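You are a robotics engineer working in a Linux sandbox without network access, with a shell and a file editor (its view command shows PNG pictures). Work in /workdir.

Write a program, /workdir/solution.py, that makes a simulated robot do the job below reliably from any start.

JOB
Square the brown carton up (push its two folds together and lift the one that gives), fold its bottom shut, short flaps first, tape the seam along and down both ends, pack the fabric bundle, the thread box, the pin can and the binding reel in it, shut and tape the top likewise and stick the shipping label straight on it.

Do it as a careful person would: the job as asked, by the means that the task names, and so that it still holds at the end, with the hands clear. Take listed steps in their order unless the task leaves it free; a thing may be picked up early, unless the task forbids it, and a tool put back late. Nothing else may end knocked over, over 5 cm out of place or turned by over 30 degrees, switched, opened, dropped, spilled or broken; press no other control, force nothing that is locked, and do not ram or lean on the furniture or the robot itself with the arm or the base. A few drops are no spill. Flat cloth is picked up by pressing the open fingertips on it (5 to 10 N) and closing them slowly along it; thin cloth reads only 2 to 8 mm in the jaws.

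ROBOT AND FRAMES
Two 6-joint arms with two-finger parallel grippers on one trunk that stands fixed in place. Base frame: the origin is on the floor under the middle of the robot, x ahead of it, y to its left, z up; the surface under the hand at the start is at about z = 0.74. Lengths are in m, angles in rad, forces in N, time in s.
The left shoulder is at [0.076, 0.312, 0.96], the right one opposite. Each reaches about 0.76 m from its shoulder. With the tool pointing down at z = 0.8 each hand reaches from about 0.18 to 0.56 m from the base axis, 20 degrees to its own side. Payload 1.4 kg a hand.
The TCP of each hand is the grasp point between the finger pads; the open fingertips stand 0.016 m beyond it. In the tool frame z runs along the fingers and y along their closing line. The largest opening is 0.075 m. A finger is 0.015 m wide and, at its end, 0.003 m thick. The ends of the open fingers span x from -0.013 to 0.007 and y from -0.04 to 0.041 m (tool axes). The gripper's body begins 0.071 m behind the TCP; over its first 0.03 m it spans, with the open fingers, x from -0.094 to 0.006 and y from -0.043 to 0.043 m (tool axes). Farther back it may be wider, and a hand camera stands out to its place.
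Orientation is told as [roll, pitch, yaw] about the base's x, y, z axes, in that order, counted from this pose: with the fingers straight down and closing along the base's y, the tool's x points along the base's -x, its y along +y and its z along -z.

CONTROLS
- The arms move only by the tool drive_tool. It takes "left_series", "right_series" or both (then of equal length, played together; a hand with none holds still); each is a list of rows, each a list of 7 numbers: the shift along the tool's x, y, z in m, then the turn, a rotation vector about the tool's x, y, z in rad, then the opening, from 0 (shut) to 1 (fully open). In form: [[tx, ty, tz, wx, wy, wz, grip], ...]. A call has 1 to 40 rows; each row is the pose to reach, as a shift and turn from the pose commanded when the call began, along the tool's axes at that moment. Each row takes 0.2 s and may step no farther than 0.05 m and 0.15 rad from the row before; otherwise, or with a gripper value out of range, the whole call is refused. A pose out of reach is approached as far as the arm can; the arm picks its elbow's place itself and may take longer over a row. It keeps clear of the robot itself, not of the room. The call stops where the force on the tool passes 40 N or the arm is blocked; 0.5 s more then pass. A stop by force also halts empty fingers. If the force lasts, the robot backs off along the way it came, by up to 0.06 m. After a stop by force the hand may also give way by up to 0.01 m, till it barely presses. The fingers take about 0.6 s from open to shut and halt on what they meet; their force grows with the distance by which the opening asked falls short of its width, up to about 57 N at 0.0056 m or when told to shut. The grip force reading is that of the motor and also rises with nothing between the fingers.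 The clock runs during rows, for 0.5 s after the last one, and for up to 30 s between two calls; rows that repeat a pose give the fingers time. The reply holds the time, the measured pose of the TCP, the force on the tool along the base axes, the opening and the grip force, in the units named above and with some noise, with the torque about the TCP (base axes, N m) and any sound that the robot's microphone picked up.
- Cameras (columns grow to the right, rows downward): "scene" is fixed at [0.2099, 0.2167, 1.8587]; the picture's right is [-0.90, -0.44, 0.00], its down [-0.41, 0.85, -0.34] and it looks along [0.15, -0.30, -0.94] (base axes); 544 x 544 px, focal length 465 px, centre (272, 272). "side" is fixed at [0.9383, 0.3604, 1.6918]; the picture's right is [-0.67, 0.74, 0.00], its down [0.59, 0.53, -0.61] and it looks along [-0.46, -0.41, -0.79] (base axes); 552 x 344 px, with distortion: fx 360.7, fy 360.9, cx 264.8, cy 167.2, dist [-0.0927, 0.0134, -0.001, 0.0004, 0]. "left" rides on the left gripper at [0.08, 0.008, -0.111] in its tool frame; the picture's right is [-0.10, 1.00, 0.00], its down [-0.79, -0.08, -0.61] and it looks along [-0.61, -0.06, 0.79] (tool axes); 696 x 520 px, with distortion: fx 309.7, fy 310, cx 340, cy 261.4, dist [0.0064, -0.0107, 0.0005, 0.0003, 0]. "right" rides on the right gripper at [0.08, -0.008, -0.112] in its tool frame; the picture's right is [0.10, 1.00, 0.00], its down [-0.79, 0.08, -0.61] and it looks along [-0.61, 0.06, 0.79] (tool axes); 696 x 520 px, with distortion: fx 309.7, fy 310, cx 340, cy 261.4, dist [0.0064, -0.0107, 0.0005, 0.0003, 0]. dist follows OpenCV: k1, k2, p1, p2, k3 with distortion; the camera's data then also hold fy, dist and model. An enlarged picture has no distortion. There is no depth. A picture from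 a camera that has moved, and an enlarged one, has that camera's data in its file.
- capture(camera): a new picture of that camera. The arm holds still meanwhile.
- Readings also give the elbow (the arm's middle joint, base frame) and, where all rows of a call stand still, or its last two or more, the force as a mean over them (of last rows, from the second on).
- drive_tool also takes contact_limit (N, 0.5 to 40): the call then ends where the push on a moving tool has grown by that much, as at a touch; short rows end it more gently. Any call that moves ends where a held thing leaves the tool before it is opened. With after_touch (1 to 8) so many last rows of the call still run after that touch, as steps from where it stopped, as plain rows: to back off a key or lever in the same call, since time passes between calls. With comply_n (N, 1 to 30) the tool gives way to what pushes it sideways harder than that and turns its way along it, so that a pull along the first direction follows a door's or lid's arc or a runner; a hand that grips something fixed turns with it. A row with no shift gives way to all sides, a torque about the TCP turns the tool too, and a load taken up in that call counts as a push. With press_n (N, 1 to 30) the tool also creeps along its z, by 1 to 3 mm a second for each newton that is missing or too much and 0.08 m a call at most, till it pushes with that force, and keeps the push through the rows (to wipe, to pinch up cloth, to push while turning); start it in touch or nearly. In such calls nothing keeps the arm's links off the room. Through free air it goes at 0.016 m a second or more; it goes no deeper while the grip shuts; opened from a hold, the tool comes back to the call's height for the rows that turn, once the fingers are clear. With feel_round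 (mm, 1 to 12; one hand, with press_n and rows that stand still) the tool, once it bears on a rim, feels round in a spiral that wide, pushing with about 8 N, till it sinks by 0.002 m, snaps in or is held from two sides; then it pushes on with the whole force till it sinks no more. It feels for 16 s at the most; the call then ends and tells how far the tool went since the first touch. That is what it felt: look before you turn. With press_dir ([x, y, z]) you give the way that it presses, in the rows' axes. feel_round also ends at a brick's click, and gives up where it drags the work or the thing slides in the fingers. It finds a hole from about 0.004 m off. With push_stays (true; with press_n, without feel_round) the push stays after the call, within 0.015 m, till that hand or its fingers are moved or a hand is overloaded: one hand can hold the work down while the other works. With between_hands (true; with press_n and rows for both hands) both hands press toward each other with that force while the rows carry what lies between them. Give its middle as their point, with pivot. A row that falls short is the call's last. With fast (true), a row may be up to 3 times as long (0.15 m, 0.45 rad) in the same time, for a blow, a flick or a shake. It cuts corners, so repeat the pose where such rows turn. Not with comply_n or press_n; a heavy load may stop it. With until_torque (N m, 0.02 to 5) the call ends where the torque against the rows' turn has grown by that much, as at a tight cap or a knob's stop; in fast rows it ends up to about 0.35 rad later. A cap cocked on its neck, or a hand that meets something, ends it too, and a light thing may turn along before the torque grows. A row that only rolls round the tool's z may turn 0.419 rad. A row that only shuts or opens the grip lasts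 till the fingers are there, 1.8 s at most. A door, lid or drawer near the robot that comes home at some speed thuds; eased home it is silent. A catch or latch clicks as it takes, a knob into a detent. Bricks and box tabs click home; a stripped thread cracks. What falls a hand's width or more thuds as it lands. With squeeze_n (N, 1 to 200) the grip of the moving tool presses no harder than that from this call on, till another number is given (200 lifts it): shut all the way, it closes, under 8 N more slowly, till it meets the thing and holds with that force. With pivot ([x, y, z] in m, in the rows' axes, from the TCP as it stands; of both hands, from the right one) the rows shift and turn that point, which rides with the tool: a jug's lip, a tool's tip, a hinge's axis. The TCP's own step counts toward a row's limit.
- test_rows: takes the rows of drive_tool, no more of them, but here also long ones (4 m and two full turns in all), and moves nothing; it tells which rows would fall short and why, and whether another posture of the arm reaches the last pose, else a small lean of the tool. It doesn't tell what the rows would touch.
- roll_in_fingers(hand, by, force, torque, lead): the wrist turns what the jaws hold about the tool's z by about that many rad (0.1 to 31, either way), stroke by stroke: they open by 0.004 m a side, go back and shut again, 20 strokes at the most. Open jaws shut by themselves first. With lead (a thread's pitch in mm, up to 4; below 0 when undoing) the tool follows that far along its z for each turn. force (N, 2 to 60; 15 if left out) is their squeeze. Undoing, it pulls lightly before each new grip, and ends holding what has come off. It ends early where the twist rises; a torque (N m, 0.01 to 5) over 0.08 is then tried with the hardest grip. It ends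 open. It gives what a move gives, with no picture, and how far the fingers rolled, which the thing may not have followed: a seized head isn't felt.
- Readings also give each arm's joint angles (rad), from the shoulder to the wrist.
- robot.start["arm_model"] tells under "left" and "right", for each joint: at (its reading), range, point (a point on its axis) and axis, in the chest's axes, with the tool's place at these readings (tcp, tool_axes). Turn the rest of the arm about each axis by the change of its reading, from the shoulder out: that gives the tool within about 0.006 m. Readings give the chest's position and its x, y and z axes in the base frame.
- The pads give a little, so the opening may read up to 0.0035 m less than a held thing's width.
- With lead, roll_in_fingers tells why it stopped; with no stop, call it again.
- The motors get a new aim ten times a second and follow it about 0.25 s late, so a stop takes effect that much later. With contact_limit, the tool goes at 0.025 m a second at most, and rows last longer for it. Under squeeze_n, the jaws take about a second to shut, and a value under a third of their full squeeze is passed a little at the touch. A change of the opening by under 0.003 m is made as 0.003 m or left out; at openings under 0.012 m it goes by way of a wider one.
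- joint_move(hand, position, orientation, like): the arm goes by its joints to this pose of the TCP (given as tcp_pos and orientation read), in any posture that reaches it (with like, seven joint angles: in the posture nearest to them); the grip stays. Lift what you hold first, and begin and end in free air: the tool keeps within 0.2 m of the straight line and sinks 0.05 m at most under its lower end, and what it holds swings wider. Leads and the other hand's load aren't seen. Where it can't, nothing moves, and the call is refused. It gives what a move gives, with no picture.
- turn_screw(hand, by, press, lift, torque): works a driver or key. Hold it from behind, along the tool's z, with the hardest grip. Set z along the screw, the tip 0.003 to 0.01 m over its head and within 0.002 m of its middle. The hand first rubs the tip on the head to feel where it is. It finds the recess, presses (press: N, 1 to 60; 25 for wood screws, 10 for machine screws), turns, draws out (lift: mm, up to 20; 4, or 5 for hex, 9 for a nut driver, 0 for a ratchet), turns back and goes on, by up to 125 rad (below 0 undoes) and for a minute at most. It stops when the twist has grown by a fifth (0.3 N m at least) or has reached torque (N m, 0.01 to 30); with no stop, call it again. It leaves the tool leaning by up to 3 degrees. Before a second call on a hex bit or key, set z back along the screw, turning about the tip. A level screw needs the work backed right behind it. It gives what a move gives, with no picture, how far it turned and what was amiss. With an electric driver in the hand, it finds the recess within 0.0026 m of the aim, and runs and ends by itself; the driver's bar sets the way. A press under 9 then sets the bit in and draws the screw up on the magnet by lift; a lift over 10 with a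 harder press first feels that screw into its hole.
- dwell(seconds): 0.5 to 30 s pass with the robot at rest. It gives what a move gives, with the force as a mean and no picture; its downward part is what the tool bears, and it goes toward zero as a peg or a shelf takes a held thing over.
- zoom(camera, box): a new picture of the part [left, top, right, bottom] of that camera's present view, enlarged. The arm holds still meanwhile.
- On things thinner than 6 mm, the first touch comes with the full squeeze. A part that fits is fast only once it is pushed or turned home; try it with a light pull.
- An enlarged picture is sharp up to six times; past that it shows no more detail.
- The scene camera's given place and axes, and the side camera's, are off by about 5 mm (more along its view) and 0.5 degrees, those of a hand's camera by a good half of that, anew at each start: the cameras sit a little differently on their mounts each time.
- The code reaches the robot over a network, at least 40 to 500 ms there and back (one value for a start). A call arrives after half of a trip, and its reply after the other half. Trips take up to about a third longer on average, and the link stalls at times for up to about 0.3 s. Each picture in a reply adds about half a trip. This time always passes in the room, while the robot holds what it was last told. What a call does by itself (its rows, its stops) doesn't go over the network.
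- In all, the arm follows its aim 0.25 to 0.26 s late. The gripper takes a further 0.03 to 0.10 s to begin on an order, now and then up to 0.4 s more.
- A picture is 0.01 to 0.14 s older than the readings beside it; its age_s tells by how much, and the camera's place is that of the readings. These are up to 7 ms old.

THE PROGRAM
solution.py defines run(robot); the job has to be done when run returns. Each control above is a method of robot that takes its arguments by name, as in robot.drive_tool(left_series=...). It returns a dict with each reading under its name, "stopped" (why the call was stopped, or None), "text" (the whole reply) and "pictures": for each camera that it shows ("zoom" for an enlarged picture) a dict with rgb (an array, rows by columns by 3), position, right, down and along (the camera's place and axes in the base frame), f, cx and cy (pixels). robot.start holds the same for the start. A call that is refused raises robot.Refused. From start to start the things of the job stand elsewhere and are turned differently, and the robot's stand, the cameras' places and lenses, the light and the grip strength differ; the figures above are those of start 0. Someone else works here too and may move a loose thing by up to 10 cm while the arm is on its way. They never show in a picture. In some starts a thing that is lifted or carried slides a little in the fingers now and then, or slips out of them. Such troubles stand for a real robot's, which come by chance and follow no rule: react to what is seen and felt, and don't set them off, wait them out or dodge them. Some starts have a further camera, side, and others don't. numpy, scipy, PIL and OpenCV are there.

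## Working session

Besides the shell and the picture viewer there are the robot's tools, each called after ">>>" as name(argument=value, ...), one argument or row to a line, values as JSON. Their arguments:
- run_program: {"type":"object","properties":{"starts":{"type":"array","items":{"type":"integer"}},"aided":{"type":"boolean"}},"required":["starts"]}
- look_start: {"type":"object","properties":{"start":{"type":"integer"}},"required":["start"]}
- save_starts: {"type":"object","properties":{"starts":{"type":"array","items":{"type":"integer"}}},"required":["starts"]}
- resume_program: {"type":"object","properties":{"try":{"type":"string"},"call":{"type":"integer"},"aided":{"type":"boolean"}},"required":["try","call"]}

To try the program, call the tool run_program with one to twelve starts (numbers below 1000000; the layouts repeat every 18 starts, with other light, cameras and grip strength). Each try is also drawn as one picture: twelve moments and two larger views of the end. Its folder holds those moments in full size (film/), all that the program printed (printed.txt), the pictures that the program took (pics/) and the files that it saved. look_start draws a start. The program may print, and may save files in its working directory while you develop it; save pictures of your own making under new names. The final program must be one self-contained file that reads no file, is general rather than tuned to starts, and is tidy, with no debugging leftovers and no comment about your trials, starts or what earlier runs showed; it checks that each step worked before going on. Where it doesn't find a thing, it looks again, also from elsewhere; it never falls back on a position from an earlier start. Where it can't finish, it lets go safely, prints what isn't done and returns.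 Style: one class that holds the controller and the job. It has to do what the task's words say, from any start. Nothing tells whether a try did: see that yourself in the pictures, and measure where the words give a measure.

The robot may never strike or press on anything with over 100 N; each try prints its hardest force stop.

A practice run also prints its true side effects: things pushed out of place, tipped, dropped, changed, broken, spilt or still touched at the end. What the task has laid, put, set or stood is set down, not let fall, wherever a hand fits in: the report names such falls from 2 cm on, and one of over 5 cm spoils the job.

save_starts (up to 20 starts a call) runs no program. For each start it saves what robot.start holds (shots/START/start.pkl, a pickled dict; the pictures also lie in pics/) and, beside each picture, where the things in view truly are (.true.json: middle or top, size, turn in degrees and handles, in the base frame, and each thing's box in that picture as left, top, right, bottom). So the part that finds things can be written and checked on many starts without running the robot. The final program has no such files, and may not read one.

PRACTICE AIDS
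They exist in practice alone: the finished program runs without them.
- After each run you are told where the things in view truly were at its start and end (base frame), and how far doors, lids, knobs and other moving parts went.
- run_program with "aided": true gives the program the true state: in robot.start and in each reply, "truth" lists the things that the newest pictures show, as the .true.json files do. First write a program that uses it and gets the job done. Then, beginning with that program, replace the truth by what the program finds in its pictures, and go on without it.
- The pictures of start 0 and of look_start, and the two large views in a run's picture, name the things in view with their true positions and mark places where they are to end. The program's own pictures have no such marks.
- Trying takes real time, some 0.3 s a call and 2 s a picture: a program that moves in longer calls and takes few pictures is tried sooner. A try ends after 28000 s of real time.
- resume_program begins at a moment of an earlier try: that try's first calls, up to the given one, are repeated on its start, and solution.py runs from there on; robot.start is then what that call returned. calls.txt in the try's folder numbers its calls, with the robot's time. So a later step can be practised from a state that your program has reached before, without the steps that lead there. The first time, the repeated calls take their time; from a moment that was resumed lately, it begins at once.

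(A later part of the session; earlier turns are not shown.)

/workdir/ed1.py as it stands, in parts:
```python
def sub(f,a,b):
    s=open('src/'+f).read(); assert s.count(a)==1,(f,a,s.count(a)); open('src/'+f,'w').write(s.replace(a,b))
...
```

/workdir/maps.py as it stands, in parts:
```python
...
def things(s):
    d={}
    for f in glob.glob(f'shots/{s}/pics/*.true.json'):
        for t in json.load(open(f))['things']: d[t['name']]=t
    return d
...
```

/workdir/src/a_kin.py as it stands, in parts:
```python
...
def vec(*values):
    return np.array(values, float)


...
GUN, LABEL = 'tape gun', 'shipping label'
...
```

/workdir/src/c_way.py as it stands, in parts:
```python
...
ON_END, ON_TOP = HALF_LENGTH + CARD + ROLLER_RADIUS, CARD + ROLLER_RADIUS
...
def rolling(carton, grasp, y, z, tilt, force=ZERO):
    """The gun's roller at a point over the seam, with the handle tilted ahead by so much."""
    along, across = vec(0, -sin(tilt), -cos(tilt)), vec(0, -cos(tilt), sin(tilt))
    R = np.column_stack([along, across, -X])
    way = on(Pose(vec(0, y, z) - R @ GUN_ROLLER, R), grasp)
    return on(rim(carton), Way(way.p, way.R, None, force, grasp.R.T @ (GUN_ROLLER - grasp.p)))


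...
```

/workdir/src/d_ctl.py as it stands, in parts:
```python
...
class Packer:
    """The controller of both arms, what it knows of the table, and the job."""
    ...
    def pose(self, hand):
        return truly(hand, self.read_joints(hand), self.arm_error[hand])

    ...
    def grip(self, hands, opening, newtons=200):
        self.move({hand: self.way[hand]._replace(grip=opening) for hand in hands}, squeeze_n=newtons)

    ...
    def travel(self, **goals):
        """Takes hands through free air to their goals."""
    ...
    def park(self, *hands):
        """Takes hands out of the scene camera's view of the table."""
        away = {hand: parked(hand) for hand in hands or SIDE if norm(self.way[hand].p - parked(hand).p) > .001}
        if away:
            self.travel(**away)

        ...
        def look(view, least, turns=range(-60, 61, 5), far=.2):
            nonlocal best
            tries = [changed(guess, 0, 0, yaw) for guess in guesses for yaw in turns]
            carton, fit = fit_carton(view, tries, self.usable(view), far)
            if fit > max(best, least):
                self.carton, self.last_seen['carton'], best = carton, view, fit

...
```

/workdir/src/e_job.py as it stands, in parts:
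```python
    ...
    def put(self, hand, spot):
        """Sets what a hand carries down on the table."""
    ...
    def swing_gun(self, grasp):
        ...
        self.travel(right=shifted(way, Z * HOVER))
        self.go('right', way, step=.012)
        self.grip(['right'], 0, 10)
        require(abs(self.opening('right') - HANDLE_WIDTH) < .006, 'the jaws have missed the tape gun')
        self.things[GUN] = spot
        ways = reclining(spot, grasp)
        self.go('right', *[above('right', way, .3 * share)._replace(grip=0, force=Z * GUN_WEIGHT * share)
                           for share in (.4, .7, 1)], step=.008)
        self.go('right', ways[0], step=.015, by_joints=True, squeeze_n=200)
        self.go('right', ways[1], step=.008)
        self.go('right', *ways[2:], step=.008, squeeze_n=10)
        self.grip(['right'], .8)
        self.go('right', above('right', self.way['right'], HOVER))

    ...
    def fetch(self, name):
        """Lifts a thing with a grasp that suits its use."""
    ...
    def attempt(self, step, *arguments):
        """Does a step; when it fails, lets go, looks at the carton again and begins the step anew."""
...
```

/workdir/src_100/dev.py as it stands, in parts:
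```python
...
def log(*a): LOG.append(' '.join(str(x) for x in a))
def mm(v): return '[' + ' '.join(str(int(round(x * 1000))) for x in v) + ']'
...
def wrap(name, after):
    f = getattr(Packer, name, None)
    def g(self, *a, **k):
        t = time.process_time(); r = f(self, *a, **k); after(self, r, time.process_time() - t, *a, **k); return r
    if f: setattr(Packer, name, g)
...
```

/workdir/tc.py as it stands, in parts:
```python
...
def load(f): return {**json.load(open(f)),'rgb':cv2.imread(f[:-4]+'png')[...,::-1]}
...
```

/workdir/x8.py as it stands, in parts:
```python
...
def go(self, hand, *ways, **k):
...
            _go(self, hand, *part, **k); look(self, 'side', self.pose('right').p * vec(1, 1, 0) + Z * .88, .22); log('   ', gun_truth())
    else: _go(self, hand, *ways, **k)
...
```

```bash
cd /workdir && sed -n 360,700p src/e_job.py
```

```text
    def fold_short_flaps(self):
        """Pushes both short flaps in at once, as far beyond level as there is room."""
        def pushes(angle, push=0, gap=0):
            return lambda hand: short_push(hand, carton, angle, push, gap)

        carton = self.carton
        last = 142 if carton.down == OPEN else 122
        self.travel(**{hand: pushes(0, gap=.025)(hand) for hand in SIDE})
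        self.both(pushes(0), pushes(15, 3), pushes(35, 6), step=.01)
        if not self.arrived(SIDE, .026):
            self.both(pushes(0, gap=.025))
            raise RuntimeError('a short flap is caught')
        self.both(pushes(60, 6), pushes(90, 5), pushes(110, 4), pushes(last, 4), step=.01)
        folded = self.arrived(SIDE, .026)
        self.both(pushes(110), pushes(85), pushes(60), pushes(40, gap=.02), step=.015)
        self.carton = carton._replace(skew=90, up=(0, last / 2, 0, last / 2))
        require(folded, 'the short flaps do not go down')
        self.find_carton(self.carton)

    def pinch_long_flap(self, wall):
        way = long_pinch(self.carton, wall, 0)._replace(grip=.6)
        if wall == FAR:
            way = pitched(way, hinge(self.carton, wall).R[:, 1], 10)
        self.travel(left=backed(way, .06))
        self.go('left', way, step=.015)
        self.hold_card(['left'])

    def carry_by_flap(self, wall, angle, yaw):
        """Slides the carton by its pinched flap to the middle of the bench and turns it to this yaw."""
        start = self.carton
        self.carton = standing(*self.bench.p[:2], yaw, 90, start.up, start.down)
        self.go('left', *[long_pinch(start._replace(**between(start, self.carton, share / 3)._asdict()), wall, angle)
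                          for share in (1, 2, 3)], step=.01)

    def crease_long_flap(self, wall, start):
        """Bends the pinched flap from this angle down on to the short ones, and lets it spring back."""
        self.go('left', *[long_pinch(self.carton, wall, angle, 2 + angle / 14)
                          for angle in np.linspace(start, 84, 6)[1:]], step=.01)
        require(self.holds_card('left') and self.arrived(['left'], .026), 'a long flap does not go down')
        self.go('left', long_pinch(self.carton, wall, 62, 2), long_pinch(self.carton, wall, 45), step=.012)

    def release_long_flap(self, near_angle):
        self.grip(['left'], .3)
        self.go('left', backed(self.way['left'], .06))
        self.carton = self.carton._replace(up=(near_angle, 85, 40, 85))
        self.find_carton(self.carton)

    def fold_far_flap(self):
        """Starts the far long flap over the short ones, which the right hand holds down."""
        self.travel(right=short_hold(self.carton, .07))
        self.go('right', short_hold(self.carton, .03), short_hold(self.carton, -.013, 3), step=.01)
        self.pinch_long_flap(FAR)
        self.go('left', *[long_pinch(self.carton, FAR, angle, 2) for angle in (25, 40, 55)], step=.01)
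        self.grip(['right'], .1)
        self.go('right', *[shifted(short_hold(self.carton, z), Y * y, grip=.1) for y, z in ((0, .03), (-.02, .1))])
        self.park('right')
        self.carry_by_flap(FAR, 55, CREASE_YAW)
        self.crease_long_flap(FAR, 55)
        self.release_long_flap(0)

    def fold_near_flap(self):
        """Folds the near long flap, and turns the carton by it to where the gun can follow the seam."""
        self.pinch_long_flap(NEAR)
        self.carry_by_flap(NEAR, 0, 18)
        self.crease_long_flap(NEAR, 0)
        self.carry_by_flap(NEAR, 45, SEAM_YAW)
        self.release_long_flap(40)

    def press_long_flaps(self):
        """Pushes both long flaps level at once, so that they stay low enough for one hand to span them."""
        def pushes(*angle_push_and_gap):
            return {hand: long_push(hand, self.carton, *angle_push_and_gap) for hand in SIDE}

        self.travel(**pushes(18, 0, .015))
        self.move(pushes(25), pushes(50, 2), pushes(70, 5), pushes(91, 7), step=.008)
        self.move(pushes(65, 1), pushes(45), pushes(30, 0, .015), step=.012)
        self.carton = self.carton._replace(up=(47, 85, 47, 85))
        self.find_carton(self.carton)

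    def roll(self, *points):
        """Takes the gun's roller through points: y, z, tilt, and its push ahead and down."""
        self.go('right', *[rolling(self.carton, self.load['right'][1], y, z, tilt, vec(0, ahead, -down))
                           for y, z, tilt, ahead, down in points], step=.006)
        roller, goal = (place(pose, self.way['right'].at) for pose in (self.pose('right'), self.way['right']))
        require(norm(roller - goal) < .06, 'the tape gun is held up')
        return place(inverse(rim(self.carton)), roller)

    def hold_seam(self):
        """Holds both long flaps shut with the open left hand."""
        self.travel(left=seam_hold(self.carton, .075))
        self.go('left', *[seam_hold(self.carton, *step) for step in ((.035, 0), (.02, 4), (.004, 8), (.004, 20))],
                step=.008)
        require(abs(self.pose('left').p[2] - self.way['left'].p[2]) < .012, 'the long flaps do not lie level')

    def start_tape(self):
        """Rolls tape up the right end and on to the middle of the seam."""
        self.travel(right=rolling(self.carton, self.load['right'][1], -ON_END - .035, -.05, 0))
        self.gauge_gun()
        self.sounds = ''
        x, y, _ = self.roll((-ON_END - .03, -.05, 0, 0, 0), (-ON_END, -.05, 0, 0, 0), (-ON_END, -.05, 0, 6.5, 0))
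        require(abs(y + ON_END) < .015, "the roller is not on the carton's end")
        self.carton = shifted(self.carton, self.carton.R @ vec(-x, y + ON_END, 0))
        self.roll((-ON_END, -.004, 0, 6.5, 0))
        require('rip' in self.sounds, 'no tape is heard to unroll on the right end')
        require(any(self.roll((-ON_END, z, 0, 2.5, 0))[1] > .018 - ON_END for z in np.arange(.014, .05, .006)),
                'the roller does not get over the edge')
        z = self.roll((.025 - ON_END, ON_TOP, 0, 1, 1), (.025 - ON_END, ON_TOP, 0, 1, 7), (-.02, ON_TOP, 0, .4, 8))[2]
        require(abs(z - ON_TOP) < .014, 'the roller is not on the seam')
        self.load['right'] = GUN, shifted(self.load['right'][1], X * (ON_TOP - z))

    def end_tape(self):
        """Rolls tape along the rest of the seam and down the left end."""
        carton = self.carton
        self.go('left', seam_hold(carton, .006), seam_hold(carton, .04), step=.01)
        self.go('left', brace(carton, .03), by_joints=True)
        self.go('left', brace(carton, .004), brace(carton, .004, 18), step=.008)
        self.roll((.04, ON_TOP, 28, .4, 8), (ON_END - .03, ON_TOP, 55, .4, 6.5))
        self.roll((ON_END - .012, ON_TOP, 55, 0, 2), (ON_END + .002, .003, 55, 0, .5))
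        self.sounds = ''
        self.roll((ON_END, -.008, 55, -2, .5), (ON_END, -.012, 55, -6, .5))
        y = self.roll((ON_END, -.06, 55, -6, .5))[1]
        require(abs(y - ON_END) < .015, "the roller is not on the carton's end")
        require('rip' in self.sounds, 'no tape is heard to unroll on the left end')

    def cut_tape(self):
        """Tilts the gun till its blade bites, lifts both hands and takes the gun back the way it came."""
        grasp, self.sounds = self.load['right'][1], ''
        for tilt in (34, 26, 18):
            if 'snap' not in self.sounds:
                self.roll((ON_END + .003, -.062, tilt, -6, .5))
        self.carton = self.carton._replace(up=SHUT)
        self.roll((ON_END + .003, -.06, 35, 0, 0), (ON_END + .03, -.055, 40, 0, 0))
        self.go('right', rolling(self.carton, grasp, ON_END + .03, .05, 45))
        self.go('left', brace(self.carton, .004), brace(self.carton, .04)._replace(grip=.3), step=.006)
        self.park('left')
        self.go('right', *[rolling(self.carton, grasp, y, .05, tilt) for y, tilt in ((.04, 28), (-.02, 0), (-.15, 0))])

    def taped(self):
        """Whether a strip has been laid and cut, and is seen to cover the upper seam."""
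        if self.carton.up != SHUT:
            return False
        self.find_carton(self.carton)
        return taped_share(self.last_seen['carton'], self.carton) > .9

    def tape(self):
        """Tapes the upper seam along and down both ends, and lays the gun down again."""
        if self.taped():
            return
        self.fetch(GUN)
        self.hold_seam()
        self.start_tape()
        self.end_tape()
        self.cut_tape()
        self.put('right', self.gun_spot)
        require(self.taped(), 'the tape does not cover the seam')

    def straighten(self, yaw):
        """Turns the shut carton back across the bench."""
        self.slide_carton(standing(*self.bench.p[:2], yaw, 90, SHUT, self.carton.down), TOP_SPOTS)

    def lay_on_side(self):
        """Lifts the carton between two fingertips and rolls it on to its far wall."""
        def squeezes(*where):
            return {hand: squeeze(hand, frame, *where) for hand in SIDE}

        self.straighten(0)
        before, frame = self.carton, lying(*self.carton.p[:2], heading(self.carton))
        self.travel(**squeezes(-.035, .125, 35, 0, .03))
        self.move(squeezes(-.035, .125, 35, 0), squeezes(-.035, .125, 35, 7), step=.01)
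        self.move(*[squeezes(*where, 7) for where in ((-.03, .15, 42), (-.01, .185, 68), (.01, .18, 97))], step=.005)
        self.move(squeezes(.01, .16, 97, 7), squeezes(.02, .118, 100, 7), step=.006)
        self.move(squeezes(.02, .119, 100, 0), squeezes(.02, .122, 97, 0, .04), step=.01)
        self.carton = on_its_side(*place(frame, X * .02)[:2], heading(before), 90, SHUT)
        on_side = self.find_carton(self.carton)
        self.find_carton(before)
        require(taped_share(self.last_seen['carton'], self.carton) < .5, 'the carton has not swung over')
        self.carton = on_side

    def on_its_bottom(self):
        """Finds the carton, whose outline is the same on its side as on its bottom, and tells which it is."""
        middle, yaw = place(self.find_carton(self.carton), Z * FLAP / 2), heading(self.carton)
        if gapes(self.last_seen['carton'], middle):
            return upright(self.find_carton(standing(*middle[:2], yaw, down=SHUT)))
        return upright(self.find_carton(on_its_side(middle[0] + FLAP / 2, middle[1], yaw, 90, SHUT)))

    def stand_on_bottom(self):
        if not self.on_its_bottom():
            self.stand_up(standing(*self.bench.p[:2], 0, down=SHUT))
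            require(self.on_its_bottom(), 'the carton does not stand on its bottom')

    def pack(self, name):
        """Sets an item down in its corner of the carton."""
        hand = HANDLER[name]
        self.fetch(name)
        ways = lowering(self.carton, *self.load[hand])
        try:
            self.travel(**{hand: ways[0]})
            self.go(hand, *ways[1:], step=.012)
        except RuntimeError:
            if self.load[hand] or norm((self.pose(hand).p - self.carton.p)[:2]) > .12:
                raise
            self.go(hand, ways[0])  # it slipped over the opening, so it may lie inside
            self.find_carton(self.carton)
            return require(not self.note(name, self.overview(), *WORKTOP), f'the {name} fell beside the carton')
        require(self.pose(hand).p[2] < rim(self.carton).p[2] - .015, f'the {name} does not go into the carton')
        self.load[hand] = None
        self.grip([hand], min((self.opening(hand) + .009) / JAWS, 1))
        self.go(hand, *ways[-2::-1])
        self.find_carton(self.carton)

    def take_label(self):
        """Pinches the end that stands out from the feeder and peels the label off."""
        label = shifted(self.find(LABEL), Z * LABEL_HEIGHT)
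        self.travel(left=label_pinch(label, .05, .035)._replace(grip=.4))
        label = fit_label(self.hand_view('left'), label, height_spread=.02)
        require(label, 'the label is not where it was seen')
        self.go('left', label_pinch(label, .04), label_pinch(label), step=.01)
        self.grip(['left'], 0)
        self.load['left'] = LABEL, label_pinch(lying(0, 0, 0, 0))._replace(R=pointing(X, -Y))
        self.go('left', label_pinch(label, -.01, .04), label_pinch(label, -.014, .11), step=.008)

    def label_spot(self):
        return on(rim(self.carton), lying(-.034, 0, -90, CARD))

    def lay_label(self):
        """Lays the label along the near flap, and lets go of it while the right hand holds it down."""
        self.straighten(LABEL_YAW)
        if not self.load['left']:
            self.take_label()
        spot, grasp = self.label_spot(), self.load['left'][1]
        self.travel(left=laying(spot, grasp, 42, .02))
        label = fit_label(self.close_up(spot.p, .15), on(self.pose('left'), inverse(grasp)), LABEL_DROOP)
        self.load['left'] = None
        require(label, 'the label is not in the jaws')
        grasp = on(inverse(label), Way(*self.pose('left')))
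        self.go('left', *[laying(spot, grasp, *step) for step in ((42, .01), (42, 0), (20, 0), (0, 0))], step=.005)
        self.travel(right=stamp(spot, LABEL_THIRD, .03))
        self.go('right', *stamps(spot, LABEL_THIRD, .008)[:-2], step=.01)
        self.go('left', shifted(self.way['left'], Z * .004, grip=.15))
        self.go('left', shifted(self.way['left'], spot.R @ vec(-.04, 0, .002)), step=.005)
        self.move({'left': shifted(self.way['left'], Z * .04), 'right': stamp(spot, .008, .03)})
        self.park('left')

    def press_label(self):
        """Presses the whole label on, and sees whether it lies straight."""
        spot = self.label_spot()
        self.travel(right=stamp(spot, 0, .03))
        self.go('right', *stamps(spot, -.01, -.029, -.047, .027, .047), stamp(spot, .047, .04), step=.012)
        self.find_carton(self.carton)
        spot = self.label_spot()
        label = fit_label(self.close_up(spot.p, .15), spot)
        require(label and label.R[:, 0] @ spot.R[:, 0] > cos(5), 'the label does not lie straight on the carton')

    def slide_aside(self):
        """Slides the finished carton off the place where the gun lay at first, if it stands too near."""
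        def merit(goal):
            return min(level_gap(carton_posts(goal), taken), .06) - norm(goal.p - self.carton.p) / 5

        taken = np.vstack([carried(self.gun_home, POSTS[GUN]), carried(self.things[LABEL], POSTS[LABEL])])
        self.slide_carton(max((changed(self.carton, 0, dy, 0) for dy in (0, .04, .07, .1, .13)), key=merit), TOP_SPOTS)

    def gun_is_home(self):
        self.park()
        off = on(inverse(self.gun_home), self.find(GUN))
        return upright(off) and norm(off.p) < .025 and off.R[0, 0] > cos(12)

    def put_gun_back(self):
        """Lays the gun down as it lay at first."""
        def comfort(grasp):
            return min(self.comfort(GUN, pose, grasp, self.posts(GUN)) for pose in (self.things[GUN], self.gun_home))

        self.room_made = False
        if not self.gun_is_home():
            if max(map(comfort, moving_grasps(GUN))) < -.5:
                self.relocate(GUN)
            self.pick(GUN, [max(moving_grasps(GUN), key=comfort)])
            self.put('right', self.gun_home)
            require(self.gun_is_home(), 'the tape gun does not lie as it did')

    def let_go(self):
        """Takes both hands off what they touch, sets down what they carry, and parks them."""
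        if not self.arrived(self.adrift, .03):
            self.take_over()
        busy = [hand for hand in ('right', 'left') if norm(self.pose(hand).p - parked(hand).p) > .05]
        if busy:
            self.move({hand: Way(*self.pose(hand), None if self.load[hand] else min(self.opening(hand) / JAWS + .2, 1))
                       for hand in busy})
        for hand in busy:
            way = self.way[hand]
            self.go(hand, above(hand, way, .05) if self.load[hand] else eased(hand, backed(way, .06)))
        for hand, load in self.load.items():
            if load and load[0] != LABEL:
                self.put(hand, self.taken_from[hand])
        self.park()

    def look_again(self):
        """Finds the carton after a mishap, in which it may have sheared, risen or fallen."""
        if carton := self.carton:
            others = [lie(*carton.p[:2], heading(carton), skew)
                      for lie in (standing, on_its_side) for skew in (25, 45, 65, 85) if shears(carton)]
            self.find_carton(carton, *others)

    def attempt(self, step, *arguments):
        """Does a step; when it fails, lets go, looks at the carton again and begins the step anew."""
        for tries_left in (3, 2, 1, 0):
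            try:
                if tries_left < 3:
                    self.let_go()
                    self.look_again()
                if self.room_made:
                    self.keep_room()
                return step(*arguments)
            except (RuntimeError, self.robot.Refused) as trouble:
                if not tries_left:
                    raise
                print(f'Trying again, as {trouble}.')

    def work(self):
        """Does the job, or as much of it as can be done."""
        shut = [(self.fold_short_flaps,), (self.fold_far_flap,), (self.fold_near_flap,), (self.press_long_flaps,)]
        job = {'square the carton up': [(self.map_table,), (self.calibrate,), (self.map_table,), (self.map_room,),
                                        (self.make_room,), (self.open_carton,), (self.erect,), (self.square,)],
               'fold its bottom shut': shut,
               'tape its bottom': [(self.tape,)],
               'pack it': [(self.lay_on_side,), (self.stand_on_bottom,), *[(self.pack, name) for name in ITEMS]],
               'shut its top': shut,
               'tape its top': [(self.tape,)],
               'stick the label on': [(self.lay_label,), (self.press_label,)],
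               'put the tape gun back': [(self.slide_aside,), (self.put_gun_back,)]}
        try:
            for part, steps in list(job.items()):
                for step in steps:
                    self.attempt(*step)
                del job[part]
        except (RuntimeError, self.robot.Refused) as trouble:
            print(f'Stopped, as {trouble}. Still to do: {", ".join(job)}.')
            with contextlib.suppress(RuntimeError, self.robot.Refused):
                self.let_go()
```

```bash
cd /workdir && cat src/dev.py b.py x8.py t_g4.py t_m.py
```

```text
# ================= dev harness
import pickle, base64, zlib, traceback, time, sys
np.set_printoptions(precision=3, suppress=True, linewidth=200)
LOG = []; TRUTH = {}; N = [0]
def log(*a): LOG.append(' '.join(str(x) for x in a))
def mm(v): return '[' + ' '.join(str(int(round(x * 1000))) for x in v) + ']'
def true_carton():
    t = TRUTH; k = 'brown carton'
    if not all(n in t for n in (k, k + ' back wall')): return ''
    f, b = (vec(*t[k + n]['centre']) for n in ('', ' back wall'))
    flaps = ' '.join(w[0] + e[0] + f"{t[n]['now']:.0f}" for e in ('bottom', 'top') for w in ('left', 'right', 'front', 'back') if (n := f'{k} {w} {e} flap') in t and abs(t[n]['now']) > 2.5)
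    return f"C{mm((f + b) / 2)} y{(t[k]['yaw'] + 180) % 180 - 90:.0f} t{t[k]['tilt']} s{180 - t[k + ' back wall']['now']:.0f} {flaps}"
def wrap(name, after):
    f = getattr(Packer, name, None)
    def g(self, *a, **k):
        t = time.process_time(); r = f(self, *a, **k); after(self, r, time.process_time() - t, *a, **k); return r
    if f: setattr(Packer, name, g)
def after_call(self, r, dt, control, **k):
    N[0] += 1; TRUTH.update({t['name']: t for t in r.get('truth', [])})
    if control in ('drive_tool', 'joint_move', 'dwell'):
        fr = [f.name for f in traceback.extract_stack() if f.name not in ('g', 'after_call', 'play', 'drive', 'move', 'go', 'both', '<genexpr>', '<lambda>')][-1]
        s = ''
        for h in SIDE:
            if h + '_series' in k or k.get('hand') == h:
                p = self.pose(h); w = self.way[h]
                s += f" {h[0]}{mm(p.p + p.R @ w.at)} e{mm(p.p + p.R @ w.at - w.p - w.R @ w.at)} r{np.degrees(norm(rotation_vector(p.R @ w.R.T))):.0f} o{self.opening(h) * 1000:.1f}"
        notes = [l[:110] for l in r.get('text', '').splitlines() if any(w in l for w in ('out of reach', 'leant', 'heard', 'left the'))]
        log(N[0], fr, s, true_carton(), *notes, r.get('stopped') or '')
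wrap('call', after_call)
wrap('find_carton', lambda self, c, dt, *a, **k: log(N[0], f'  SEEN C{mm(c.p)} y{heading(c):.1f} s{c.skew:.1f} up{c.up} fit {FIT[0]:.2f} true', true_carton(), f'{dt:.0f}s'))
def after_note(self, r, dt, name, *a, **k):
    t = TRUTH.get('red tape gun' if name == GUN else name)
    p = r and (on(r, lying(.030, .018, 0, 0)).p if name == GUN else r.p)
    log(N[0], '  SEEN', name, r and f'{mm(p[:2])} y{bearing(r.R[:, 0]):.0f}', t and f"true {mm(t['centre'])} y{t['yaw']} t{t['tilt']}")
wrap('note', after_note)
wrap('calibrate', lambda self, r, dt: log('  CAL', *[f'{np.degrees(o[:6]).round(1)}{mm(o[6:])}' for o in self.arm_error.values()], self.scene_error, f'{dt:.0f}s'))
wrap('sighting', lambda self, r, dt, *a: LOG.__setitem__(-1, LOG[-1] + f' |{r and len(r[0])}'))
wrap('best_spot', lambda self, r, dt, name, *a: log('  SPOT', name, mm(r.p[:2]), f'{bearing(r.R[:, 0]):.0f} {dt:.0f}s'))
wrap('plan_zone', lambda self, r, dt: log('  ZONE flat', mm(self.flat_spot.p[:2]), 'bench', mm(self.bench.p[:2]), 'edge', np.round(self.edge, 3)))
wrap('roll', lambda self, r, dt, *a: LOG.__setitem__(-1, LOG[-1] + f' ROLLER {mm(r)}'))
def after_room(self, r, dt):
    from PIL import Image
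    Image.fromarray((np.minimum(self.room.image, .03) / .03 * 150 + 100 * (self.room.image > 0)).astype(np.uint8)[::-2, ::-2]).save('room.png')
wrap('map_room', after_room)
def look(self, cam, p, half):
    v = view_of(self.robot.capture(camera=cam)['pictures'][cam]); N[0] += 1; c = project(v, np.array(p)); r = half * v.focal[0] / norm(v.p - p); h, w = v.image.shape[:2]
    self.call('zoom', camera=cam, box=[int(max(c[0] - r * w / h, 0)), int(max(c[1] - r, 0)), int(min(c[0] + r * w / h, w)), int(min(c[1] + r, h))])
FIT = [0]; _fit = fit_carton; _like = likeness
def fit_carton(*a):
    r = _fit(*a); FIT[0] = r[1]; return r
def likeness(*a):
    r = _like(*a); log(N[0], f'  like {r[0]:.2f} {mm(r[1])}'); return r
_hub = hub_offset; _tape = taped_share
def taped_share(*a):
    r = _tape(*a); log(N[0], f'  taped {r:.2f}'); return r
def hub_offset(v):
    r = _hub(v); log(N[0], '  hub', r if r is None else (r * 1000).round(1)); return r
_fl = fit_label
def fit_label(v, g, *a, **k):
    r = _fl(v, g, *a, **k); t = TRUTH.get(LABEL)
    if traceback.extract_stack()[-2].name != 'detect_label': log(N[0], '  labelfit', r and (mm(r.p), mm(on(inverse(g), r).p), round(float(bearing(on(inverse(g), r).R[:, 0])), 1)), t and f"true {mm(t['centre'])} y{t['yaw']} z{mm(t['foot_top_z'])}")
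    return r
def plain(v):
    if isinstance(v, tuple) and hasattr(v, '_fields'):
        return ('@' + type(v).__name__, [plain(x) for x in (v._replace(image=v.image.shape) if isinstance(v, View) else v)])
    if isinstance(v, dict): return {k: plain(x) for k, x in v.items() if k != 'pictures'}
    if isinstance(v, (list, tuple)): return type(v)(plain(x) for x in v)
    if isinstance(v, np.ndarray): return ('@a', v.shape, (np.minimum(v, .1) * 1000).astype(np.uint8).tobytes()) if v.size > 50000 else ('@l', v.tolist())
    return v.item() if isinstance(v, np.generic) else v
def fancy(v):
    if isinstance(v, tuple) and v and isinstance(v[0], str) and v[0][0] == '@':
        if v[0] == '@l': return np.array(v[1])
        if v[0] == '@a': return np.frombuffer(v[2], np.uint8).reshape(v[1]) / 1000
        r = globals()[v[0][1:]](*[fancy(x) for x in v[1]])
        return r._replace(image=np.zeros(r.image, np.float32)) if v[0] == '@View' else r
    if isinstance(v, dict): return {k: fancy(x) for k, x in v.items()}
    return type(v)(fancy(x) for x in v) if isinstance(v, (list, tuple)) else v
SNAPS = {}
def snap(self, name):
    SNAPS[N[0]] = (name, base64.b64encode(zlib.compress(pickle.dumps((N[0], TRUTH, plain({k: v for k, v in self.__dict__.items() if k != 'robot'}))), 9)))
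    log(f'== {name} @{N[0]}')
_att = Packer.attempt
def attempt(self, step, *a):
    def logged(*a):
        snap(self, step.__name__ + ''.join(f'({x!r})' for x in a))
        try: return step(*a)
        except Exception as e: log('FAILED', repr(e)); print(step.__name__, N[0], str(e)[:70]); raise
    if SKIP[0]:
        if SKIP[0][0] == step.__name__ and (len(SKIP[0]) == 1 or a == SKIP[0][1:]): SKIP[1] -= 1
        if SKIP[1]: return
        SKIP[0] = None
    if step.__name__ == STOP[0]: raise StopIteration
    return _att(self, logged, *a)
Packer.attempt = attempt; SKIP = [None, 1]; STOP = [None]
def job(self, first=None, nth=1, stop=None):
    SKIP[:] = (first,) if isinstance(first, str) else first, nth; STOP[0] = stop
    try: self.work()
    except StopIteration: pass
def run(robot):
    if SNAP:
        self = Packer.__new__(Packer); N[0], t, d = pickle.loads(zlib.decompress(base64.b64decode(SNAP))); TRUTH.update(t)
        self.__dict__.update(fancy(d)); self.robot = robot; self.call('capture', camera='scene')
    else: self = Packer(robot)
    try:
        for name in STAGES:
            snap(self, name); exec('self.' + name + '()' * (name[-1] != ')') if not name.startswith('!') else name[1:], globals(), {'self': self})
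        snap(self, 'end')
    except Exception as e:
        log('FAILED', repr(e), '' if isinstance(e, RuntimeError) else traceback.format_exc()); print(LOG[-1][:100]); snap(self, 'failed')
    open('log.txt', 'w').write('\n'.join(LOG) + '\n'); pickle.dump(SNAPS, open('snaps.pkl', 'wb'))
#!/usr/bin/env python3
"""b.py                      final solution.py
b.py 'stage;stage;!code' [RUN_START CALL] [-x extra.py]   dev build (log.txt, snaps.pkl in the run's folder)"""
import sys, glob, pickle
def source(): return ''.join(open(f).read() for f in sorted(glob.glob('/workdir/src/[a-z]_*.py')))
if __name__ == '__main__':
    s = source(); a = sys.argv[1:]; extra = ''
    if '-x' in a: i = a.index('-x'); extra = open(a[i + 1]).read(); del a[i:i + 2]
    if a:
        snap = None
        if len(a) > 1:
            r, st = a[1].split('_'); snap = pickle.load(open(f'/workdir/runs/{int(r):03d}_start{st}/snaps.pkl', 'rb'))[int(a[2])][1]
        s += open('/workdir/src/dev.py').read() + extra + f'\nSTAGES = {a[0].split(";")!r}\nSNAP = {snap!r}\n'
    compile(s, 'solution.py', 'exec'); open('/workdir/solution.py', 'w').write(s); print('built', len(s.splitlines()), 'lines')
def gun_truth():
    t = TRUTH.get('red tape gun'); return t and f"gun {mm(t['centre'])} y{t['yaw']} t{t['tilt']} z{mm(t['foot_top_z'])}"
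_go = Packer.go; FILM = [True]
def go(self, hand, *ways, **k):
    if FILM[0] and traceback.extract_stack()[-2].name == 'swing_gun' and k.get('step', 1) in (.008, .015):
        for part in [w for w in (ways[:2], ways[2:]) if w]:
            _go(self, hand, *part, **k); look(self, 'side', self.pose('right').p * vec(1, 1, 0) + Z * .88, .22); log('   ', gun_truth())
    else: _go(self, hand, *ways, **k)
Packer.go = go
def upturn(self):
    global reclining
    keep = reclining; reclining = lambda spot, grasp: keep(spot, grasp._replace(R=grasp.R @ turn(Z, 180)))
    self.find(GUN); self.swing_gun(self.best_grasp(GUN, end_grasps())[1]); reclining = keep; self.park()
from sn import *
import sn, multiprocessing as mp, collections
SN=dict(zip((216,265,266,268,269,270,274),(193,222,198,212,200,204,179)))
def one(seed):
    r=np.random.default_rng(seed); st=list(SN)[seed%7]; P,_=snapshot(f'102_{st}',SN[st]); acts=[]
    if seed%2:
        for n in ITEMS: P.things.pop(n)
        P.carton=standing(*P.carton.p[:2],51,90,P.carton.up,SHUT)
    while True:
        k=r.integers(4); x,y,yaw=r.uniform(.48,.73),r.uniform(-.45,-.1),r.uniform(0,360)
        g=on(lying(x,y,yaw),shifted(GUN_RESTS[k],-X*.06))
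        if level_gap(posts_of(GUN,g),P.posts(GUN))>-.005: break
    P.things[GUN]=g
    P.play=lambda *a:None; P.arrived=lambda *a:True; P.adrift=set(); P.opening=lambda h:.022; P.find=lambda n:P.things[n]; P.look_closely=lambda *a:0; P.pose=lambda h:Pose(*P.way[h][:2])
    drag=P.drag; worst=[1]
    def d(a,b,*c):
        acts.append('tip' if on_edge(a) else f'drag{norm(a.p-b.p):.2f}'); drag(a,b,*c)
        if on_edge(a):
            s=unit(b.p-a.p); P.things[GUN]=on(lying(*(a.p+s*(.025 if a.R[2,1]>0 else .08)+s*.058*(s@a.R[:,2]>0))[:2],bearing(a.R[:,0])),GUN_RESTS[int(s@a.R[:,2]>0)])
    P.drag=d; sw=P.swing_gun
    def s(g):
        acts.append('swing'); t=time.process_time(); sw(g); acts[-1]+=f'[{max(abs(w.R[2,1]) for w in reclining(P.things[GUN],g)):.2f} {mm(P.things[GUN].p[:2])} {bearing(P.things[GUN].R[:,0]):.0f} {time.process_time()-t:.0f}s]'
    P.swing_gun=s
    try: (P.fetch(GUN) if len(sys.argv)>2 else P.right_gun()); e='ok'
    except RuntimeError as x_: e=str(x_)
    return e,f'{seed} {st} rest{k} {x:.2f} {y:.2f} {yaw:.0f} {acts}'
if __name__=='__main__':
    for seed in eval(sys.argv[1]):
        t0=time.time(); e,t=one(seed); print(e[:44],t,f'{time.time()-t0:.0f}s',flush=True)
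import sys,glob,json,numpy as np,cv2
from PIL import Image
d=sorted(glob.glob('runs/'+sys.argv[1]+'*'))[0]; s=json.load(open(sorted(glob.glob(d+'/pics/*_side.json'))[0]))['position']
T=[cv2.resize(np.array(Image.open(f[:-4]+'png').convert('RGB')),(400,250),interpolation=cv2.INTER_AREA) for f in sorted(glob.glob(d+'/pics/*_zoom.json')) if json.load(open(f))['position']==s]
T+=[T[0]*0]*(-len(T)%4)
Image.fromarray(np.vstack([np.hstack(T[i:i+4]) for i in range(0,len(T),4)])).save('v/m.png')
```

```bash
cd /workdir && export OMP_NUM_THREADS=1 && python3 - <<'E'
from ed1 import sub
sub('e_job.py', """        self.go('right', ways[0], step=.015, by_joints=True, squeeze_n=200)
        self.go('right', ways[1], step=.008)
""", """        self.go('right', ways[0], step=.015, by_joints=True)
        self.grip(['right'], 0)
        self.go('right', ways[1], step=.008)
""")
E
ls runs | tail -32; for d in runs/10[01]_start270; do cat $d/printed.txt; grep -n "left\b.*held\|held thing" $d/calls.txt | head; tail -30 $d/calls.txt | cut -c1-160; done; time python3 t_g4.py 'range(70)'
```

```text
099_start258
099_start259
099_start260
099_start263
100_start264
100_start265
100_start266
100_start268
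100_start269
100_start271
100_start272
100_start274
100_start277
100_start280
100_start281
100_start295
101_start267
101_start270
101_start273
101_start275
101_start276
101_start278
101_start279
102_start216
102_start265
102_start266
102_start268
102_start269
102_start270
102_start274
103_start270
104_start270
Trying again, as a move was stopped in row 27 (left hand): the force on the tool passed its limit at 40 N (the readings are from after the stop); the commanded pose is now the measured one.
Trying again, as a thing has slipped out of the jaws.
Trying again, as the tape gun is nowhere to be seen.
Stopped, as the tape gun is nowhere to be seen. Still to do: tape its top, stick the label on, put the tape gun back.
452 863.0 s drive_tool
453 863.0 s capture
454 866.0 s drive_tool
455 866.1 s capture
456 868.4 s drive_tool
457 868.4 s capture
458 871.5 s drive_tool
459 871.6 s capture
460 873.2 s drive_tool
461 873.3 s capture
462 875.5 s drive_tool
463 875.6 s capture
464 877.8 s drive_tool
465 877.9 s capture
466 883.8 s drive_tool
467 889.9 s drive_tool
468 890.0 s capture
469 893.6 s drive_tool
470 893.7 s capture
471 895.7 s drive_tool
472 895.8 s capture
473 899.0 s drive_tool
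474 899.1 s capture
475 905.4 s drive_tool
476 905.5 s capture
477 912.3 s drive_tool
478 912.4 s capture
479 914.9 s drive_tool
480 915.0 s capture
481 920.8 s drive_tool
ok 0 216 rest3 0.55 -0.44 6 ['tip'] 0s
ok 1 265 rest1 0.72 -0.40 342 ['swing[0.16 [370 -400] 60 4s]'] 4s
ok 2 266 rest1 0.63 -0.20 68 ['swing[0.11 [580 -200] 20 1s]'] 1s
ok 3 268 rest3 0.54 -0.17 210 ['tip', 'drag0.16', 'swing[0.02 [490 -320] 0 4s]'] 5s
ok 4 269 rest2 0.61 -0.11 29 ['tip', 'swing[0.20 [430 -360] 60 1s]'] 1s
ok 5 270 rest2 0.68 -0.27 103 ['tip', 'drag0.10'] 1s
ok 6 274 rest1 0.57 -0.32 135 ['drag0.07', 'swing[0.03 [490 -480] -20 3s]'] 4s
ok 7 216 rest3 0.70 -0.18 81 ['tip', 'swing[0.00 [430 -440] -20 4s]'] 4s
ok 8 265 rest2 0.73 -0.34 284 ['tip', 'drag0.07', 'swing[0.02 [490 -320] 0 4s]'] 4s
ok 9 266 rest2 0.49 -0.30 175 ['tip', 'swing[0.21 [460 -400] 60 3s]'] 3s
ok 10 268 rest3 0.61 -0.40 248 ['tip'] 0s
ok 11 269 rest0 0.60 -0.24 10 [] 0s
a pose is out of reach of the right hand 12 270 rest2 0.72 -0.38 65 ['tip'] 0s
ok 13 274 rest3 0.69 -0.17 94 ['tip', 'swing[0.16 [370 -400] 60 4s]'] 4s
ok 14 216 rest3 0.64 -0.26 274 ['tip', 'drag0.13', 'swing[0.01 [430 -600] -40 3s]'] 4s
ok 15 265 rest3 0.68 -0.33 16 ['tip', 'swing[0.16 [370 -400] 60 4s]'] 4s
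ok 16 266 rest3 0.65 -0.40 249 ['tip', 'swing[0.16 [580 -240] 20 1s]'] 1s
ok 17 268 rest3 0.53 -0.31 154 ['tip', 'drag0.13', 'swing[0.16 [370 -400] 60 4s]'] 4s
ok 18 269 rest1 0.72 -0.25 232 ['drag0.19', 'swing[0.02 [460 -320] 0 1s]'] 1s
ok 19 270 rest2 0.71 -0.35 22 ['tip'] 0s
ok 20 274 rest3 0.60 -0.41 188 ['tip', 'drag0.16', 'swing[0.21 [430 -400] -120 3s]'] 4s
ok 21 216 rest1 0.63 -0.20 32 ['swing[0.16 [370 -400] 60 4s]'] 4s
ok 22 265 rest3 0.53 -0.42 235 ['tip', 'swing[0.21 [460 -400] 60 3s]'] 4s
ok 23 266 rest0 0.64 -0.40 41 [] 0s
ok 24 268 rest1 0.58 -0.25 182 ['drag0.19', 'swing[0.02 [490 -440] -20 3s]'] 4s
ok 25 269 rest2 0.48 -0.37 132 ['tip', 'swing[0.15 [340 -480] 40 4s]'] 4s
ok 26 270 rest3 0.54 -0.43 257 ['tip'] 0s
ok 27 274 rest0 0.56 -0.41 116 ['drag0.07', 'swing[0.15 [370 -440] -100 4s]'] 4s
ok 28 216 rest2 0.70 -0.18 12 ['tip'] 0s
ok 29 265 rest3 0.61 -0.27 95 ['tip', 'drag0.13'] 1s
the tape gun does not come to lie on its pla 30 266 rest0 0.68 -0.15 118 ['drag0.13', 'drag0.04', 'drag0.04', 'drag0.04', 'drag0.04', 'drag0.04'] 2s
ok 31 268 rest2 0.50 -0.21 170 ['tip', 'swing[0.16 [370 -400] 60 4s]'] 4s
ok 32 269 rest3 0.62 -0.32 116 ['tip', 'swing[0.01 [430 -600] -40 1s]'] 1s
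ok 33 270 rest1 0.63 -0.32 272 ['drag0.07', 'swing[0.15 [370 -440] -100 3s]'] 4s
ok 34 274 rest0 0.70 -0.37 234 ['drag0.19'] 0s
ok 35 216 rest1 0.50 -0.45 163 ['drag0.04', 'swing[0.01 [460 -440] -20 4s]'] 4s
ok 36 265 rest0 0.65 -0.27 193 ['drag0.19', 'swing[0.16 [400 -400] -100 3s]'] 4s
ok 37 266 rest0 0.65 -0.43 253 ['drag0.10'] 1s
ok 38 268 rest0 0.54 -0.20 228 ['drag0.07', 'swing[0.25 [490 -400] 60 3s]'] 3s
ok 39 269 rest3 0.61 -0.40 110 ['tip', 'swing[0.00 [370 -560] -40 4s]'] 4s
ok 40 270 rest2 0.65 -0.12 21 ['tip', 'drag0.13'] 1s
ok 41 274 rest2 0.67 -0.41 298 ['tip', 'swing[0.16 [370 -400] 60 4s]'] 4s
ok 42 216 rest0 0.59 -0.15 251 ['drag0.16', 'swing[0.02 [490 -320] 0 3s]'] 3s
ok 43 265 rest2 0.49 -0.44 302 ['tip'] 0s
ok 44 266 rest0 0.65 -0.23 344 [] 0s
ok 45 268 rest3 0.58 -0.22 226 ['tip', 'drag0.10', 'swing[0.17 [400 -360] -80 4s]'] 4s
ok 46 269 rest2 0.50 -0.35 224 ['tip', 'drag0.04', 'swing[0.02 [460 -320] 0 1s]'] 2s
ok 47 270 rest0 0.67 -0.29 37 [] 0s
ok 48 274 rest0 0.63 -0.27 250 ['drag0.10'] 0s
ok 49 216 rest0 0.63 -0.31 225 ['drag0.13', 'swing[0.16 [370 -400] 60 4s]'] 4s
ok 50 265 rest3 0.69 -0.26 350 ['tip'] 0s
ok 51 266 rest1 0.56 -0.36 80 ['swing[0.20 [430 -400] -100 3s]'] 3s
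ok 52 268 rest3 0.62 -0.27 2 ['tip'] 0s
ok 53 269 rest3 0.66 -0.33 336 ['tip'] 0s
ok 54 270 rest1 0.61 -0.42 208 ['drag0.13', 'swing[0.06 [460 -360] 0 3s]'] 4s
ok 55 274 rest3 0.70 -0.37 83 ['tip', 'swing[0.15 [370 -320] -80 4s]'] 4s
ok 56 216 rest2 0.62 -0.37 218 ['tip', 'drag0.13', 'swing[0.02 [490 -320] 0 3s]'] 4s
ok 57 265 rest2 0.58 -0.40 155 ['tip', 'drag0.10', 'swing[0.15 [370 -320] -80 4s]'] 5s
ok 58 266 rest2 0.70 -0.36 75 ['tip', 'drag0.04', 'drag0.10', 'drag0.28'] 1s
ok 59 268 rest3 0.69 -0.41 136 ['tip', 'drag0.13', 'swing[0.01 [460 -440] -20 4s]'] 5s
ok 60 269 rest1 0.70 -0.26 349 ['swing[0.18 [430 -400] 60 1s]'] 1s
ok 61 270 rest1 0.67 -0.22 255 ['drag0.22', 'swing[0.16 [370 -400] 60 4s]'] 5s
ok 62 274 rest1 0.67 -0.18 104 ['drag0.13', 'swing[0.21 [430 -400] -120 3s]'] 4s
ok 63 216 rest1 0.73 -0.38 182 ['drag0.28', 'swing[0.01 [460 -440] -20 4s]'] 5s
ok 64 265 rest2 0.61 -0.43 115 ['tip', 'drag0.10', 'swing[0.16 [400 -400] -100 4s]'] 4s
ok 65 266 rest0 0.61 -0.32 82 ['drag0.10'] 1s
ok 66 268 rest3 0.65 -0.42 225 ['tip', 'drag0.10', 'swing[0.25 [490 -400] 60 3s]'] 4s
ok 67 269 rest3 0.51 -0.27 107 ['tip', 'swing[0.00 [430 -440] -20 4s]'] 4s
ok 68 270 rest1 0.69 -0.21 225 ['drag0.28', 'swing[0.06 [460 -360] 0 3s]'] 4s
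ok 69 274 rest0 0.61 -0.15 265 ['drag0.16'] 0s
real	2m55.889s
user	2m54.734s
sys	0m0.851s
```

```bash
cd /workdir && export OMP_NUM_THREADS=1 && cat > x9.py <<'E'
def gun_truth():
    t = TRUTH.get('red tape gun'); return t and f"gun {mm(t['centre'])} y{t['yaw']} t{t['tilt']} z{mm(t['foot_top_z'])}"
DROP = [None]; _drive = Packer.drive
def drive(self, **k):
    names = [f.name for f in traceback.extract_stack()]
    if DROP[0] and self.load['right'] and 'right_series' in k and DROP[0][0] in names and (DROP[0][0] != 'put' or 'travel' in names):
        rows = k['right_series']; n = max(int(len(rows) * DROP[0][1]), 1); DROP[0] = None
        k['right_series'] = (rows[:n] + [r[:6] + [.5] for r in (rows + rows[-1:] * 3)[n:n + 3]])[:40]
        _drive(self, **k); log('  DROPPED'); return 'stopped (right hand): the held thing left'
    return _drive(self, **k)
Packer.drive = drive
def film(self, r, dt, *a, **k):
    look(self, 'side', self.pose('right').p * vec(1, 1, 0) + Z * .8, .22); log('   ', gun_truth())
for n_ in ('tip_gun', 'swing_gun'): wrap(n_, film)
_rg = Packer.right_gun
def drops(self, count, seed=0):
    rng = np.random.default_rng(int(abs(self.carton.p[0]) * 1e7) + seed)
    def carry():
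        self.fetch(GUN)
        self.travel(right=rolling(self.carton, self.load['right'][1], -ON_END - .035, -.05, 0))
    for i in range(count):
        DROP[0] = ('carry', rng.uniform(.1, 1)); 
        def step():
            if DROP[0]:
                keep = DROP[0]; DROP[0] = None
                if not self.load['right']: self.fetch(GUN)
                DROP[0] = ('step', keep[1])
                self.travel(right=rolling(self.carton, self.load['right'][1], -ON_END - .035, -.05, 0))
            else:
                look(self, 'side', self.things[GUN].p, .22); log('   AFTER DROP', gun_truth()); print('drop', N[0], gun_truth())
                self.fetch(GUN)
        self.attempt(step)
        self.put('right', self.gun_spot); self.park(); print('recovered', N[0])
E
python3 b.py "!drops(self,3);!job(self,'tape',stop='lay_on_side')" 102_270 204 -x x9.py
```

```text
built 2325 lines
```

>>> resume_program(
  try="102_start270",
  call=204,
  aided=true,
)

```text
start 270: the program ran to its end; ended at 978 s after 280 calls; force stops 0; side effects: none; picture: runs/105_start270/film.png
truly, at the start (base frame, m): brown carton middle [0.461, 0.054, 0.742], turned -98.0 degrees; fabric bundle middle [0.379, 0.241, 0.756], turned -48.0 degrees; brown carton inside top [0.424, 0.059, 0.821], turned -98.0 degrees; thread box middle [0.493, 0.341, 0.755], turned -98.0 degrees; pin can middle [0.317, -0.277, 0.753], turned -61.0 degrees; binding reel middle [0.306, -0.437, 0.757], turned 66.0 degrees; shipping label middle [0.575, 0.243, 0.815], turned -98.0 degrees; brown carton back bottom flap middle [0.358, -0.09, 0.751], turned to 0.0 degrees (shut 90.0, open 0.0); brown carton back wall middle [0.441, -0.1, 0.751], turned to 178.0 degrees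 (shut 90.0, open 0.0); brown carton front bottom flap middle [0.378, 0.065, 0.742], turned to 0.0 degrees (shut 90.0, open 0.0); brown carton left bottom flap middle [0.385, 0.088, 0.748], turned to 0.0 degrees (shut 90.0, open 0.0); brown carton left wall middle [0.464, 0.078, 0.748], turned to 2.0 degrees (shut 90.0, open 0.0); brown carton back top flap middle [0.523, -0.111, 0.751], turned to 0.0 degrees (shut 90.0, open 0.0); brown carton front top flap middle [0.544, 0.043, 0.742], turned to 0.0 degrees (shut 90.0, open 0.0); brown carton left top flap middle [0.543, 0.067, 0.748], turned to 0.0 degrees (shut 90.0, open 0.0)
truly, at the end (base frame, m): brown carton middle [0.382, -0.076, 0.862], turned -32.0 degrees; fabric bundle middle [0.407, 0.436, 0.756], turned 90.0 degrees; brown carton inside top [0.424, -0.009, 0.9], turned -32.0 degrees; thread box middle [0.493, 0.341, 0.755], turned -98.0 degrees; pin can middle [0.317, -0.277, 0.753], turned -61.0 degrees; binding reel middle [0.306, -0.437, 0.757], turned 66.0 degrees; shipping label middle [0.575, 0.243, 0.815], turned -98.0 degrees; red tape gun middle [0.425, -0.468, 0.769], turned -80.0 degrees
truly, parts that move: brown carton back bottom flap turns from 90 (shut) to 0 (open) degrees: 0 at the start, 0 to 90.3 on the way, 90.3 at the end; brown carton back wall turns from 90 (shut) to 0 (open) degrees: 178 at the start, 92.4 to 178 on the way, 92.4 at the end; brown carton front bottom flap turns from 90 (shut) to 0 (open) degrees: 0 at the start, 0 to 90.3 on the way, 90.3 at the end; brown carton left bottom flap turns from 90 (shut) to 0 (open) degrees: 0 at the start, 0 to 90 on the way, 90 at the end; brown carton left wall turns from 90 (shut) to 0 (open) degrees: 2 at the start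, 2 to 87.6 on the way, 87.6 at the end; brown carton back top flap turns from 90 (shut) to 0 (open) degrees: 0 at the start, 0 to 0.8 on the way, 0.6 at the end; brown carton front top flap turns from 90 (shut) to 0 (open) degrees: 0 at the start, 0 to 1.3 on the way, 1.3 at the end; brown carton left top flap turns from 90 (shut) to 0 (open) degrees: 0 at the start, -1.2 to 0 on the way, -1.1 at the end
step 216 a thing has slipped out of the jaws
Trying again, as a thing has slipped out of the jaws.
Trying again, as a thing has slipped out of the jaws.
drop 282 gun [431 -476 769] y-81.0 t0 z[740 798]
recovered 294
step 305 a thing has slipped out of the jaws
Trying again, as a thing has slipped out of the jaws.
drop 317 gun [399 -459 769] y-77.0 t0 z[740 798]
recovered 344
step 355 a thing has slipped out of the jaws
Trying again, as a thing has slipped out of the jaws.
drop 406 gun [424 -458 769] y-81.0 t0 z[740 798]
recovered 418
tape 434 no tape is heard to unroll on the right end
Trying again, as no tape is heard to unroll on the right end.
```

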